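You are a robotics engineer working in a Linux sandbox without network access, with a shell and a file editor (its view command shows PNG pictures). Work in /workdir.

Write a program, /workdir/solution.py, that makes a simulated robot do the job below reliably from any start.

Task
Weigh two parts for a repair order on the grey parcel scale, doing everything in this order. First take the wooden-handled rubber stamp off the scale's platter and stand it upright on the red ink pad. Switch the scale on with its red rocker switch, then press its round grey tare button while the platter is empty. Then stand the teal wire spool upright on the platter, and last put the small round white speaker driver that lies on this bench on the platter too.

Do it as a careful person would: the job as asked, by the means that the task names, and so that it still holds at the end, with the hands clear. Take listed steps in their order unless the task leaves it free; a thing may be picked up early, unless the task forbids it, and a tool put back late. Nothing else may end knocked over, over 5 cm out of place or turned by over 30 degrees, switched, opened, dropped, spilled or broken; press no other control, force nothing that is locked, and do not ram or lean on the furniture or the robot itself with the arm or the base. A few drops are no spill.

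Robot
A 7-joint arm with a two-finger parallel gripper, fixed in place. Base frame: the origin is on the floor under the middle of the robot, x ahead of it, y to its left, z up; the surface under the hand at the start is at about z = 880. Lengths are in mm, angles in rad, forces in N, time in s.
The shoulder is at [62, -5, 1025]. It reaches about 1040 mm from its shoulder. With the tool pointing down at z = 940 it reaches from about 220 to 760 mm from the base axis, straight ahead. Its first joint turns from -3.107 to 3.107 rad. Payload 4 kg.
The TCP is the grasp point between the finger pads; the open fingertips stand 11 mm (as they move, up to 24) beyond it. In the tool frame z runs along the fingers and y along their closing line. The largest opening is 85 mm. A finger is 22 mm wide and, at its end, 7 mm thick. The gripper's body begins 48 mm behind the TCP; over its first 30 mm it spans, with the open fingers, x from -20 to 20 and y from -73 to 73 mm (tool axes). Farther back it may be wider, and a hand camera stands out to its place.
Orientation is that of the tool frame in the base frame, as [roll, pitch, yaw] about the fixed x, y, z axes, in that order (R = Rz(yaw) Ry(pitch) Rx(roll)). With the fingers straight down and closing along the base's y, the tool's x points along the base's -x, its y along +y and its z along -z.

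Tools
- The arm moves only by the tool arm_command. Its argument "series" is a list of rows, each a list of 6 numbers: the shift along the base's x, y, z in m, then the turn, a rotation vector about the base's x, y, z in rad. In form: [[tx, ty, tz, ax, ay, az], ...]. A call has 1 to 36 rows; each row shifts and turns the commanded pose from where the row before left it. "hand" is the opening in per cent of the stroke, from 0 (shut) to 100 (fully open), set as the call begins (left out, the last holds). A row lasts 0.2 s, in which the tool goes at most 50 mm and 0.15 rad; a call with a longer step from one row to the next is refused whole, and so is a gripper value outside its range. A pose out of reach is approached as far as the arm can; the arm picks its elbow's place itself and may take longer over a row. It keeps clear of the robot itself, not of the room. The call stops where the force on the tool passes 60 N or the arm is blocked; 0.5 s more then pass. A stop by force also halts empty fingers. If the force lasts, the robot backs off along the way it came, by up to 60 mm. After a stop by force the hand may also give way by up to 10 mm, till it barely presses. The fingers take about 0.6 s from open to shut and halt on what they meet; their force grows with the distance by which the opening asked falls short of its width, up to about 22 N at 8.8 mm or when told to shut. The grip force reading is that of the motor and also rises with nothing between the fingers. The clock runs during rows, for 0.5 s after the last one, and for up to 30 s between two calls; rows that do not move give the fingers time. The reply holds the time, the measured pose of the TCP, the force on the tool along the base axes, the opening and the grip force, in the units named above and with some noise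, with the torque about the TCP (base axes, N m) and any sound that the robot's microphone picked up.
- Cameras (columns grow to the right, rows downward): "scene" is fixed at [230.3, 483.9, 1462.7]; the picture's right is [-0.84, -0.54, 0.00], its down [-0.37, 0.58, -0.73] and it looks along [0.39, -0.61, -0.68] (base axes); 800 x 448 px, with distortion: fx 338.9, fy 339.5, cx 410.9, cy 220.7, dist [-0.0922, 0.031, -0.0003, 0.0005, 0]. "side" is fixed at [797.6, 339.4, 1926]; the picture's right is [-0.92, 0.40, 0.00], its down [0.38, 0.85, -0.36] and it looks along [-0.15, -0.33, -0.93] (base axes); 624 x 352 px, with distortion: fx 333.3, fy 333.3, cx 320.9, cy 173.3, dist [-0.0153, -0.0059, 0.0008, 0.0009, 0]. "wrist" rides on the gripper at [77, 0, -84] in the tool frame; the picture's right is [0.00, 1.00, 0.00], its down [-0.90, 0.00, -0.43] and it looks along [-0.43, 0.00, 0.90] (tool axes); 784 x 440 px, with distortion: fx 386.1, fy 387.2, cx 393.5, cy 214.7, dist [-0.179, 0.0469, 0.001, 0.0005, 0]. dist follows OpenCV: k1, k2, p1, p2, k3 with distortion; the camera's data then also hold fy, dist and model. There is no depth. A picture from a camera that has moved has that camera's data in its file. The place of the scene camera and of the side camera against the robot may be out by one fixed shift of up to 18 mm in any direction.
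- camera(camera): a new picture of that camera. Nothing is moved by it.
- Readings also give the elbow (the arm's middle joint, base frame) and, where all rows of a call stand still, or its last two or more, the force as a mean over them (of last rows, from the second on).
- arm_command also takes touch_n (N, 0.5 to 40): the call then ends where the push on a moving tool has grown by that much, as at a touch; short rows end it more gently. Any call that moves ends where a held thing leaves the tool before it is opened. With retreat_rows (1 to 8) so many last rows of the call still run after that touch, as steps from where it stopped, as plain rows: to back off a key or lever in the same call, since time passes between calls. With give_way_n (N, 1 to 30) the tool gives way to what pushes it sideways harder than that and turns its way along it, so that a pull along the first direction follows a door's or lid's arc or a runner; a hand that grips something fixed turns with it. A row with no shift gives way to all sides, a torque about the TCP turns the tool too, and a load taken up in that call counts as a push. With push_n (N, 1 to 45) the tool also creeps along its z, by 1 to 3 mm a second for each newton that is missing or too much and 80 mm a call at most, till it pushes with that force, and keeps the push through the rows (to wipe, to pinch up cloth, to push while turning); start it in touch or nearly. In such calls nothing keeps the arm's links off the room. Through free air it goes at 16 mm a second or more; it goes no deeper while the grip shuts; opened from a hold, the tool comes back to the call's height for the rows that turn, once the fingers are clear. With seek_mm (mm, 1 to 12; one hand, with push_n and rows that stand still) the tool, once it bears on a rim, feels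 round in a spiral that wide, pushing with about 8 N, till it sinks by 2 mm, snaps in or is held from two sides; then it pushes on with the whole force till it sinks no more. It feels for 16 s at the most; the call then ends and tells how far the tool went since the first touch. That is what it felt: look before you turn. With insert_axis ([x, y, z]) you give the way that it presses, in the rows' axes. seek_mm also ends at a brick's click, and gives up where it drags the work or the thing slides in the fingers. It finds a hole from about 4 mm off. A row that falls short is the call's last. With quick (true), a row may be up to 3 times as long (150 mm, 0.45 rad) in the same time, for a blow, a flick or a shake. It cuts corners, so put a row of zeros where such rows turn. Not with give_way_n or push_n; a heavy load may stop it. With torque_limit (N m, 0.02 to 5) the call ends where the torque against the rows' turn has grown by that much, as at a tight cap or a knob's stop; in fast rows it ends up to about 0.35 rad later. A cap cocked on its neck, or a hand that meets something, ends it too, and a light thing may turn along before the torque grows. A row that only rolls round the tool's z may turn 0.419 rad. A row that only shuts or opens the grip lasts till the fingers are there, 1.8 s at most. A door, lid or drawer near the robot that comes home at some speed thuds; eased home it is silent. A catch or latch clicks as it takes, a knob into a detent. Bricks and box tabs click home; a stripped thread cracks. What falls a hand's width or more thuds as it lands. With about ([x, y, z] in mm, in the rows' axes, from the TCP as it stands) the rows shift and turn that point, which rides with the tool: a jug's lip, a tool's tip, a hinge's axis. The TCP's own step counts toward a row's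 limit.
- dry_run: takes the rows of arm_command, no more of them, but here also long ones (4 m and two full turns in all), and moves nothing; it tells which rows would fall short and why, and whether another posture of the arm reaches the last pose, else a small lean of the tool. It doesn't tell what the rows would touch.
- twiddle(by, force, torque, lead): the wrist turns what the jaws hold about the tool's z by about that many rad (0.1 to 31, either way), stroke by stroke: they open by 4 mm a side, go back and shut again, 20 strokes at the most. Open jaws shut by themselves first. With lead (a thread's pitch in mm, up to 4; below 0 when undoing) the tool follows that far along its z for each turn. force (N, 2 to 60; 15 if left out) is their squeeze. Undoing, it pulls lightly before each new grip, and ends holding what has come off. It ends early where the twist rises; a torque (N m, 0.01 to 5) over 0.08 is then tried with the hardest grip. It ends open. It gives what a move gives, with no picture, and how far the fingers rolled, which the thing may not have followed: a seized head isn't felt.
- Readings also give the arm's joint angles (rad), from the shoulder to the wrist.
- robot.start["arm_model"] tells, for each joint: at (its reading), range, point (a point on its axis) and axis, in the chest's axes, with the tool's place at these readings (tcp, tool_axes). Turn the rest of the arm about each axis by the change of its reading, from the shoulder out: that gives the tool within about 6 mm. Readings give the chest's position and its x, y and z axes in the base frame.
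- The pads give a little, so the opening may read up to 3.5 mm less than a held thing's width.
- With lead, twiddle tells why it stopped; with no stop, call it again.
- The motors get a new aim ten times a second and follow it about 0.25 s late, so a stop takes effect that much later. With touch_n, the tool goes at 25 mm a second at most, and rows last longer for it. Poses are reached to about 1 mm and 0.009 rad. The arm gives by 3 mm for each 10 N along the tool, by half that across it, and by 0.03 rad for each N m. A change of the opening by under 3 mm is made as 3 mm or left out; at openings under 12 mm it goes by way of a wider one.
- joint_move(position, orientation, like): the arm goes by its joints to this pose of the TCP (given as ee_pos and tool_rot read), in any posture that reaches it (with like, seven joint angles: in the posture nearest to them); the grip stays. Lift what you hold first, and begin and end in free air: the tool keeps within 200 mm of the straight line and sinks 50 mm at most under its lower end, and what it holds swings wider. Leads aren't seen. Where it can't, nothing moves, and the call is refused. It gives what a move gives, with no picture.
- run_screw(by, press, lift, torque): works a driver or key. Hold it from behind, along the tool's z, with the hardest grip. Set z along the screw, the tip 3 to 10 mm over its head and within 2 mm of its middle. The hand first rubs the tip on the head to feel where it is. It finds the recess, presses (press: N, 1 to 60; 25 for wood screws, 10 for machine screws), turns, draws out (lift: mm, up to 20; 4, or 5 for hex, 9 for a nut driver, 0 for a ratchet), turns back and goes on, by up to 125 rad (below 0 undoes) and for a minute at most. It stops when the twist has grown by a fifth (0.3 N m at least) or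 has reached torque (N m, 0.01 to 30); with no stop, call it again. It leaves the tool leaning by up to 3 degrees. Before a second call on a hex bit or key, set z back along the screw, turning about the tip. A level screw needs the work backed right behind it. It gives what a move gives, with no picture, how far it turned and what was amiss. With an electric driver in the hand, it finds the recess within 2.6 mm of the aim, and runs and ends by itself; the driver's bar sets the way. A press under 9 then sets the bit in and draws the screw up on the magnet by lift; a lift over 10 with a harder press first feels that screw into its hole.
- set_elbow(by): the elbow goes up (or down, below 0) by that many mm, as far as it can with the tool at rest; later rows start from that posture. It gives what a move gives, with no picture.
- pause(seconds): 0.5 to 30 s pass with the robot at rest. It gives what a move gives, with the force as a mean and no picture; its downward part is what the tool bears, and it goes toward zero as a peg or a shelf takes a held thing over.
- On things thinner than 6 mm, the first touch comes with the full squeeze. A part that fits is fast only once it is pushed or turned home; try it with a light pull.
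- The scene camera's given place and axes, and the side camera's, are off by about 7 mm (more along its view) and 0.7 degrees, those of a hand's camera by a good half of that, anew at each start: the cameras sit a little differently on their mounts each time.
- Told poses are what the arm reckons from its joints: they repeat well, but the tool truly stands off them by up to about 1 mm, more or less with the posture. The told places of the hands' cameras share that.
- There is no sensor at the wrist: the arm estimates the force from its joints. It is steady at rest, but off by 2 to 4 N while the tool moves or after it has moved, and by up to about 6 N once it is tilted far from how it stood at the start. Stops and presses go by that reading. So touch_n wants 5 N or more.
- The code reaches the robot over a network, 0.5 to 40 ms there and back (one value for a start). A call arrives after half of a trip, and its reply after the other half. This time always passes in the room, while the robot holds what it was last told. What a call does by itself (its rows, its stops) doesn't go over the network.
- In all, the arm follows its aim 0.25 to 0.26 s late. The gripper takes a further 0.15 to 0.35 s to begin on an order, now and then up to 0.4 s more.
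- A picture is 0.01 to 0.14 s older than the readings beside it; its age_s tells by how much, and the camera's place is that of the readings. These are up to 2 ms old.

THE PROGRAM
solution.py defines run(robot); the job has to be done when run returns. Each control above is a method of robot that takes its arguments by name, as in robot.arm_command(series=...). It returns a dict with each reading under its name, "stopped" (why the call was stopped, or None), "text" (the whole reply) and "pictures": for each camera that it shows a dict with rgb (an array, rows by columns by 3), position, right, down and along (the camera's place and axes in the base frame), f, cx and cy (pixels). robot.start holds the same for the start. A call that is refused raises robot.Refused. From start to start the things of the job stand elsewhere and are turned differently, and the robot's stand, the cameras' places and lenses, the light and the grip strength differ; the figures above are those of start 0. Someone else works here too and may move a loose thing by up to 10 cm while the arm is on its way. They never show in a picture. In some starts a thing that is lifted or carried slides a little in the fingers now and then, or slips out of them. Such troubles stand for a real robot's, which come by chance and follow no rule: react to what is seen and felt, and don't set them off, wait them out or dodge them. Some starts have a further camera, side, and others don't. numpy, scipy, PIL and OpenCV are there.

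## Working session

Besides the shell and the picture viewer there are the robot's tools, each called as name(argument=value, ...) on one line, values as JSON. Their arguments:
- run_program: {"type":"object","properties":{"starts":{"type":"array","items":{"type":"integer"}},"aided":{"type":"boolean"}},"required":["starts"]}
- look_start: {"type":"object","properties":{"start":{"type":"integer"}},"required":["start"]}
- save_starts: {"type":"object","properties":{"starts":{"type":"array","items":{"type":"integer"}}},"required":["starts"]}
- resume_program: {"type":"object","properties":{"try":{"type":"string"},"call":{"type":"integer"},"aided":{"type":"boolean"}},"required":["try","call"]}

Start 0 reads:
time_s: 0.0
ee_pos: [371.9, -56.6, 1223.1]
tool_rot: [-3.142, 0.0, 3.142]
force: [0.0, 0.0, 0.0]
torque: [0.0, 0.0, 0.0]
grip_width: 85.2
grip_force: 0.0
joint angles: [0.295, 0.024, 0.501, 1.269, -0.012, 1.852, -2.937]
elbow: [74.9, -1.8, 1445.1]
chest position: [0.1, -0.1, 1025.1]
chest axes: [[1.0, 0.0004, 0.0], [-0.0004, 1.0, 0.0], [0.0, 0.0, 1.0]]
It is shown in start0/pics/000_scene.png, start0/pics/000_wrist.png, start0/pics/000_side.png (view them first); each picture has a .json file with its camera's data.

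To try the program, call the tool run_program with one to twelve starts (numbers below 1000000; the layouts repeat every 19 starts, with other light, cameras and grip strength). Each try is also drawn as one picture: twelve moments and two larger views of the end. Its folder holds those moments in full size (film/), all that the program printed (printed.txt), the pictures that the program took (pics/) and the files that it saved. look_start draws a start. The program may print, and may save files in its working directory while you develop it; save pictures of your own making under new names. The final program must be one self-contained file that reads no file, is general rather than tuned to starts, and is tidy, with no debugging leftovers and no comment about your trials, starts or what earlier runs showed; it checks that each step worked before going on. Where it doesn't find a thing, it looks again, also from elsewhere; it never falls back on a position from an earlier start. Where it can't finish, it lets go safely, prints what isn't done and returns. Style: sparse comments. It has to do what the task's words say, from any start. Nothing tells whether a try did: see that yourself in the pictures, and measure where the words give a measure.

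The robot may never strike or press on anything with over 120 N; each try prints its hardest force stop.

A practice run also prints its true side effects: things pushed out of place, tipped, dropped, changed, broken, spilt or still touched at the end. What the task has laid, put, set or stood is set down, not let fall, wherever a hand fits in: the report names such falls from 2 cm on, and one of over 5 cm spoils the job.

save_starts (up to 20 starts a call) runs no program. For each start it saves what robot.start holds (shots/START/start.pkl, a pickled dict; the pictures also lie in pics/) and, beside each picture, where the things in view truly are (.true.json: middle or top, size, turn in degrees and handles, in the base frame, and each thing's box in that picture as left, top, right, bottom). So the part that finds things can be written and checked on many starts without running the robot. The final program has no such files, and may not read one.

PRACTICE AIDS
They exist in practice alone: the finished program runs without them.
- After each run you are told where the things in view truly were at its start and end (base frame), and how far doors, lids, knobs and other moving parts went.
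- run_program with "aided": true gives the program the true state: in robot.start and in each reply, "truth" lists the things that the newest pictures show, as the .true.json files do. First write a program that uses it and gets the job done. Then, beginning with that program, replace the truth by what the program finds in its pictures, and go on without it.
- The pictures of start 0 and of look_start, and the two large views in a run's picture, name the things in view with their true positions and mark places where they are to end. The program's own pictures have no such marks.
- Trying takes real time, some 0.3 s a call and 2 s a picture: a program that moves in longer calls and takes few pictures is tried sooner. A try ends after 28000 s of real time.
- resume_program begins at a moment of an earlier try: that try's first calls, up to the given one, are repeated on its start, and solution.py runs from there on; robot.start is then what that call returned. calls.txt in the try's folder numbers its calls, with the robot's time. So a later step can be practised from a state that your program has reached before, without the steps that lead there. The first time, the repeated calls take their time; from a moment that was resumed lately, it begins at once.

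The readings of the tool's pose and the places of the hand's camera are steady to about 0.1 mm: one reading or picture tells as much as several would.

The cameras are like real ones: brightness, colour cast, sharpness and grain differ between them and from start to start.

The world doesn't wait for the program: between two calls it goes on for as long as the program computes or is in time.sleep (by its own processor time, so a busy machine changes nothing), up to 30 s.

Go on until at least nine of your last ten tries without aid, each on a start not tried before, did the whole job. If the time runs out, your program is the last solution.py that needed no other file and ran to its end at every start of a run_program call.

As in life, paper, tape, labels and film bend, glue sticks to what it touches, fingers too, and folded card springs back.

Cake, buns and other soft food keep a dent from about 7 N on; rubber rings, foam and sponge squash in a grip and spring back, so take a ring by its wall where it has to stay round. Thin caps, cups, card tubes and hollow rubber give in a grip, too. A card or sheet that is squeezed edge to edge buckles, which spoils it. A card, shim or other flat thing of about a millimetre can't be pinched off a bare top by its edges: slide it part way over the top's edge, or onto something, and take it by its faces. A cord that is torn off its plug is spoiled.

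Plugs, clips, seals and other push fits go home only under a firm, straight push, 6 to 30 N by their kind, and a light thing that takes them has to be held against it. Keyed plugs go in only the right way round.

```bash
cd /workdir; ls -laR . | head -50; cat start0/pics/*.json; nproc; free -g; python3 -c "import cv2,scipy,numpy,sys; print(cv2.__version__, scipy.__version__, numpy.__version__, sys.version)"; pip list 2>/dev/null
```

```text
.:
total 16
drwxr-xr-x  4 agent agent 4096 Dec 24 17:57 .
drwxr-xr-x 22 root  root  4096 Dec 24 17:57 ..
drwxr-xr-x  2 agent agent 4096 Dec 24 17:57 pics
drwxr-xr-x  3 agent agent 4096 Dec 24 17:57 start0

./pics:
total 8
drwxr-xr-x 2 agent agent 4096 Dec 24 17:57 .
drwxr-xr-x 4 agent agent 4096 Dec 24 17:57 ..

./start0:
total 12
drwxr-xr-x 3 agent agent 4096 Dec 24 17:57 .
drwxr-xr-x 4 agent agent 4096 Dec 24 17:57 ..
drwxr-xr-x 2 agent agent 4096 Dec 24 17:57 pics

./start0/pics:
total 1224
drwxr-xr-x 2 agent agent   4096 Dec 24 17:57 .
drwxr-xr-x 3 agent agent   4096 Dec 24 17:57 ..
-rw-r--r-- 1 agent agent    272 Jan  1  1970 000_scene.json
-rw-r--r-- 1 agent agent 518734 Jan  1  1970 000_scene.png
-rw-r--r-- 1 agent agent    274 Jan  1  1970 000_side.json
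-rw-r--r-- 1 agent agent 342169 Jan  1  1970 000_side.png
-rw-r--r-- 1 agent agent    271 Jan  1  1970 000_wrist.json
-rw-r--r-- 1 agent agent 365194 Jan  1  1970 000_wrist.png
{"position": [230.3, 483.9, 1462.7], "right": [-0.8416, -0.54, 0.0], "down": [-0.3696, 0.576, -0.7291], "along": [0.3937, -0.6136, -0.6844], "f": 338.9, "cx": 410.9, "cy": 220.7, "fy": 339.5, "dist": [-0.0922, 0.031, -0.0003, 0.0005, 0], "model": "radial", "age_s": 0.034}{"position": [797.6, 339.4, 1926.0], "right": [-0.9151, 0.4033, 0.0], "down": [0.3759, 0.8529, -0.3624], "along": [-0.1461, -0.3316, -0.932], "f": 333.3, "cx": 320.9, "cy": 173.3, "fy": 333.3, "dist": [-0.0153, -0.0059, 0.0008, 0.0009, 0], "model": "radial", "age_s": 0.051}{"position": [295.1, -55.8, 1307.4], "right": [-0.0008, 1.0, -0.0006], "down": [0.9018, 0.0009, 0.4321], "along": [0.4321, -0.0002, -0.9018], "f": 386.1, "cx": 393.5, "cy": 214.7, "fy": 387.2, "dist": [-0.179, 0.0469, 0.001, 0.0005, 0], "model": "radial", "age_s": 0.042}2
               total        used        free      shared  buff/cache   available
Mem:               3           0           3           0           0           3
Swap:              0           0           0
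4.12.0 1.16.1 2.3.5 3.13.15 (main, Aug  5 2026, 12:25:43) [GCC 15.3.0]
```

View /workdir/start0/pics/000_scene.png

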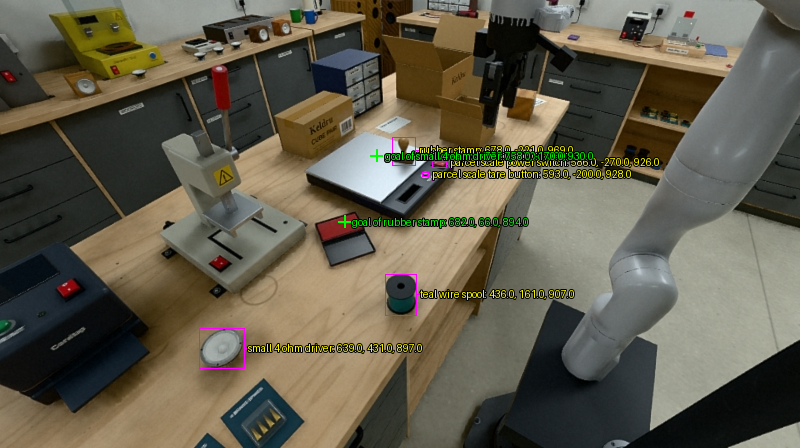

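View /workdir/start0/pics/000_wrist.png

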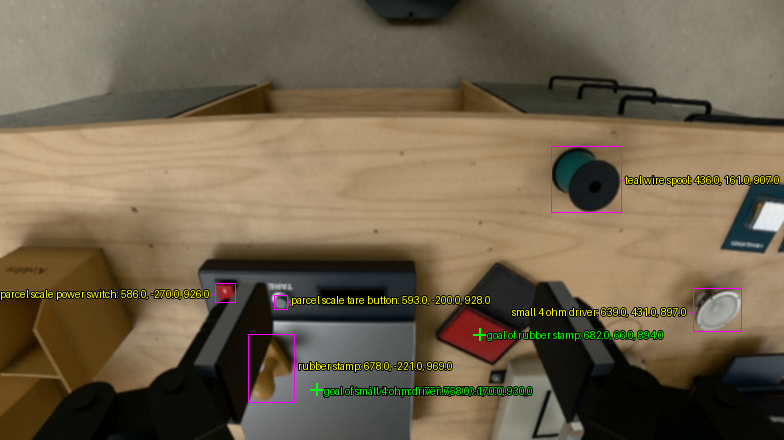

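View /workdir/start0/pics/000_side.png

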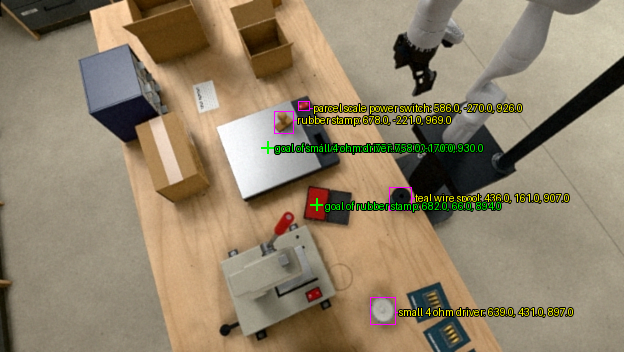

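save_starts(starts=[0,1,2,3,4,5,6,7,8,9,10,11,12,13,14,15,16,17,18])

```text
shots/0: start.pkl, pics/000_scene.true.json, pics/000_wrist.true.json, pics/000_side.true.json
shots/1: start.pkl, pics/000_scene.true.json, pics/000_wrist.true.json, pics/000_side.true.json
shots/2: start.pkl, pics/000_scene.true.json, pics/000_wrist.true.json, pics/000_side.true.json
shots/3: start.pkl, pics/000_scene.true.json, pics/000_wrist.true.json, pics/000_side.true.json
shots/4: start.pkl, pics/000_scene.true.json, pics/000_wrist.true.json, pics/000_side.true.json
shots/5: start.pkl, pics/000_scene.true.json, pics/000_wrist.true.json, pics/000_side.true.json
shots/6: start.pkl, pics/000_scene.true.json, pics/000_wrist.true.json, pics/000_side.true.json
shots/7: start.pkl, pics/000_scene.true.json, pics/000_wrist.true.json, pics/000_side.true.json
shots/8: start.pkl, pics/000_scene.true.json, pics/000_wrist.true.json, pics/000_side.true.json
shots/9: start.pkl, pics/000_scene.true.json, pics/000_wrist.true.json, pics/000_side.true.json
shots/10: start.pkl, pics/000_scene.true.json, pics/000_wrist.true.json, pics/000_side.true.json
shots/11: start.pkl, pics/000_scene.true.json, pics/000_wrist.true.json, pics/000_side.true.json
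shots/12: start.pkl, pics/000_scene.true.json, pics/000_wrist.true.json, pics/000_side.true.json
shots/13: start.pkl, pics/000_scene.true.json, pics/000_wrist.true.json, pics/000_side.true.json
shots/14: start.pkl, pics/000_scene.true.json, pics/000_wrist.true.json, pics/000_side.true.json
shots/15: start.pkl, pics/000_scene.true.json, pics/000_wrist.true.json, pics/000_side.true.json
shots/16: start.pkl, pics/000_scene.true.json, pics/000_wrist.true.json, pics/000_side.true.json
shots/17: start.pkl, pics/000_scene.true.json, pics/000_wrist.true.json, pics/000_side.true.json
shots/18: start.pkl, pics/000_scene.true.json, pics/000_wrist.true.json, pics/000_side.true.json
```

```bash
cd /workdir; ls shots/0 shots/0/pics; cat shots/0/pics/000_scene.true.json; echo; cat shots/0/pics/000_wrist.true.json; echo; python3 -c "
import pickle
s=pickle.load(open('shots/0/start.pkl','rb'))
for k,v in s.items():
    if k=='pictures':
        for c,p in v.items():
            print(c,{kk:(vv.shape if kk=='rgb' else vv) for kk,vv in p.items()})
    else: print(k,v)
"
```

```text
shots/0:
pics
start.pkl

shots/0/pics:
000_scene.json
000_scene.png
000_scene.true.json
000_side.json
000_side.png
000_side.true.json
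000_wrist.json
000_wrist.png
000_wrist.true.json
{"time_s": 0.0, "things": [{"name": "rubber stamp", "centre": [678.0, -221.0, 969.0], "size": [62.0, 32.0, 78.0], "yaw": 18.0, "tilt": 0, "foot_top_z": [930.0, 1008.0], "handles": [[678.0, -221.0, 991.0]], "box": [392, 137, 415, 165]}, {"name": "ink pad", "top": [682.0, 66.0, 894.0], "size": [96.0, 58.0], "yaw": 58.0}, {"name": "parcel scale power switch", "centre": [586.0, -270.0, 926.0], "handles": [[574.0, -270.0, 930.0]], "moves": "turns", "axis": [0.0, -1.0, 0.0], "pivot": [586.0, -270.0, 925.0], "now": -7.0, "shut_open": [-7.0, 7.0], "box": [432, 161, 446, 167]}, {"name": "parcel scale tare button", "centre": [593.0, -200.0, 928.0], "handles": [[593.0, -200.0, 931.0]], "moves": "slides", "axis": [0.0, 0.0, -1.0], "now": -0.0, "shut_open": [0.0, 4.0], "box": [422, 172, 428, 176]}, {"name": "teal wire spool", "centre": [436.0, 161.0, 907.0], "size": [60.0, 58.0, 55.0], "yaw": -53.0, "tilt": 0, "foot_top_z": [880.0, 935.0], "box": [385, 274, 416, 315]}, {"name": "parcel scale platter", "top": [758.0, -170.0, 930.0], "size": [270.0, 260.0], "yaw": -90.0}, {"name": "small 4 ohm driver", "centre": [639.0, 431.0, 897.0], "size": [72.0, 72.0, 35.0], "yaw": -91.0, "tilt": 0, "foot_top_z": [880.0, 915.0], "box": [199, 328, 244, 368]}]}
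{"time_s": 0.0, "things": [{"name": "rubber stamp", "centre": [678.0, -221.0, 969.0], "size": [62.0, 32.0, 78.0], "yaw": 18.0, "tilt": 0, "foot_top_z": [930.0, 1008.0], "handles": [[678.0, -221.0, 991.0]], "box": [248, 334, 294, 402]}, {"name": "ink pad", "top": [682.0, 66.0, 894.0], "size": [96.0, 58.0], "yaw": 58.0}, {"name": "parcel scale power switch", "centre": [586.0, -270.0, 926.0], "handles": [[574.0, -270.0, 930.0]], "moves": "turns", "axis": [0.0, -1.0, 0.0], "pivot": [586.0, -270.0, 925.0], "now": -7.0, "shut_open": [-7.0, 7.0], "box": [215, 283, 235, 302]}, {"name": "parcel scale tare button", "centre": [593.0, -200.0, 928.0], "handles": [[593.0, -200.0, 931.0]], "moves": "slides", "axis": [0.0, 0.0, -1.0], "now": -0.0, "shut_open": [0.0, 4.0], "box": [274, 295, 287, 309]}, {"name": "teal wire spool", "centre": [436.0, 161.0, 907.0], "size": [60.0, 58.0, 55.0], "yaw": -53.0, "tilt": 0, "foot_top_z": [880.0, 935.0], "box": [551, 146, 621, 212]}, {"name": "parcel scale platter", "top": [758.0, -170.0, 930.0], "size": [270.0, 260.0], "yaw": -90.0}, {"name": "small 4 ohm driver", "centre": [639.0, 431.0, 897.0], "size": [72.0, 72.0, 35.0], "yaw": -91.0, "tilt": 0, "foot_top_z": [880.0, 915.0], "box": [693, 288, 741, 331]}]}
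stopped None
text time_s: 0.0
ee_pos: [371.9, -56.6, 1223.1]
tool_rot: [-3.142, 0.0, 3.142]
force: [0.0, 0.0, 0.0]
torque: [0.0, 0.0, 0.0]
grip_width: 85.2
grip_force: 0.0
joint angles: [0.295, 0.024, 0.501, 1.269, -0.012, 1.852, -2.937]
elbow: [74.9, -1.8, 1445.1]
chest position: [0.1, -0.1, 1025.1]
chest axes: [[1.0, 0.0004, 0.0], [-0.0004, 1.0, 0.0], [0.0, 0.0, 1.0]]
time_s 0.0
ee_pos [371.9, -56.6, 1223.1]
tool_rot [-3.142, 0.0, 3.142]
force [0.0, 0.0, 0.0]
torque [0.0, 0.0, 0.0]
grip_width 85.2
grip_force 0.0
joint angles [0.295, 0.024, 0.501, 1.269, -0.012, 1.852, -2.937]
elbow [74.9, -1.8, 1445.1]
chest position [0.1, -0.1, 1025.1]
chest axes [[1.0, 0.0004, 0.0], [-0.0004, 1.0, 0.0], [0.0, 0.0, 1.0]]
scene {'position': array([ 230.3,  483.9, 1462.7]), 'right': array([-0.8416, -0.54  ,  0.    ]), 'down': array([-0.3696,  0.576 , -0.7291]), 'along': array([ 0.3937, -0.6136, -0.6844]), 'f': 338.9, 'cx': 410.9, 'cy': 220.7, 'fy': 339.5, 'dist': array([-0.0922,  0.031 , -0.0003,  0.0005,  0.    ]), 'model': 'radial', 'age_s': 0.034, 'rgb': (448, 800, 3)}
wrist {'position': array([ 295.1,  -55.8, 1307.4]), 'right': array([-8.e-04,  1.e+00, -6.e-04]), 'down': array([9.018e-01, 9.000e-04, 4.321e-01]), 'along': array([ 4.321e-01, -2.000e-04, -9.018e-01]), 'f': 386.1, 'cx': 393.5, 'cy': 214.7, 'fy': 387.2, 'dist': array([-0.179 ,  0.0469,  0.001 ,  0.0005,  0.    ]), 'model': 'radial', 'age_s': 0.042, 'rgb': (440, 784, 3)}
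side {'position': array([ 797.6,  339.4, 1926. ]), 'right': array([-0.9151,  0.4033,  0.    ]), 'down': array([ 0.3759,  0.8529, -0.3624]), 'along': array([-0.1461, -0.3316, -0.932 ]), 'f': 333.3, 'cx': 320.9, 'cy': 173.3, 'fy': 333.3, 'dist': array([-0.0153, -0.0059,  0.0008,  0.0009,  0.    ]), 'model': 'radial', 'age_s': 0.051, 'rgb': (352, 624, 3)}
arm_model {'at': [0.29426, 0.02443, 0.50161, 1.26816, -0.01204, 1.8511, -2.93809], 'range': [[-3.05433, 3.05433], [-2.19911, 2.19911], [-3.05433, 3.05433], [0.03491, 2.53073], [-3.05433, 3.05433], [-2.04204, 2.04204], [-3.05433, 3.05433]], 'point': [[60.0, 0.0, -128.4], [61.6, -5.1, 0.0], [68.3, -9.8, 210.3], [74.6, -2.0, 420.6], [272.0, -36.3, 478.3], [371.7, -56.8, 507.7], [371.9, -56.7, 340.2]], 'axis': [[0.0, 0.0, 1.0], [-0.29, 0.957, 0.0], [-0.0234, -0.0071, -0.9997], [0.2058, 0.9785, -0.0118], [-0.9408, 0.1945, -0.2774], [0.2025, 0.9793, -0.0003], [-0.0008, 0.0005, 1.0]], 'slides': [False, False, False, False, False, False, False], 'tcp': [372.0, -56.7, 198.2], 'tool_axes': [[-1.0, 0.0005, -0.0008], [0.0005, 1.0, -0.0005], [0.0008, -0.0005, -1.0]]}
```

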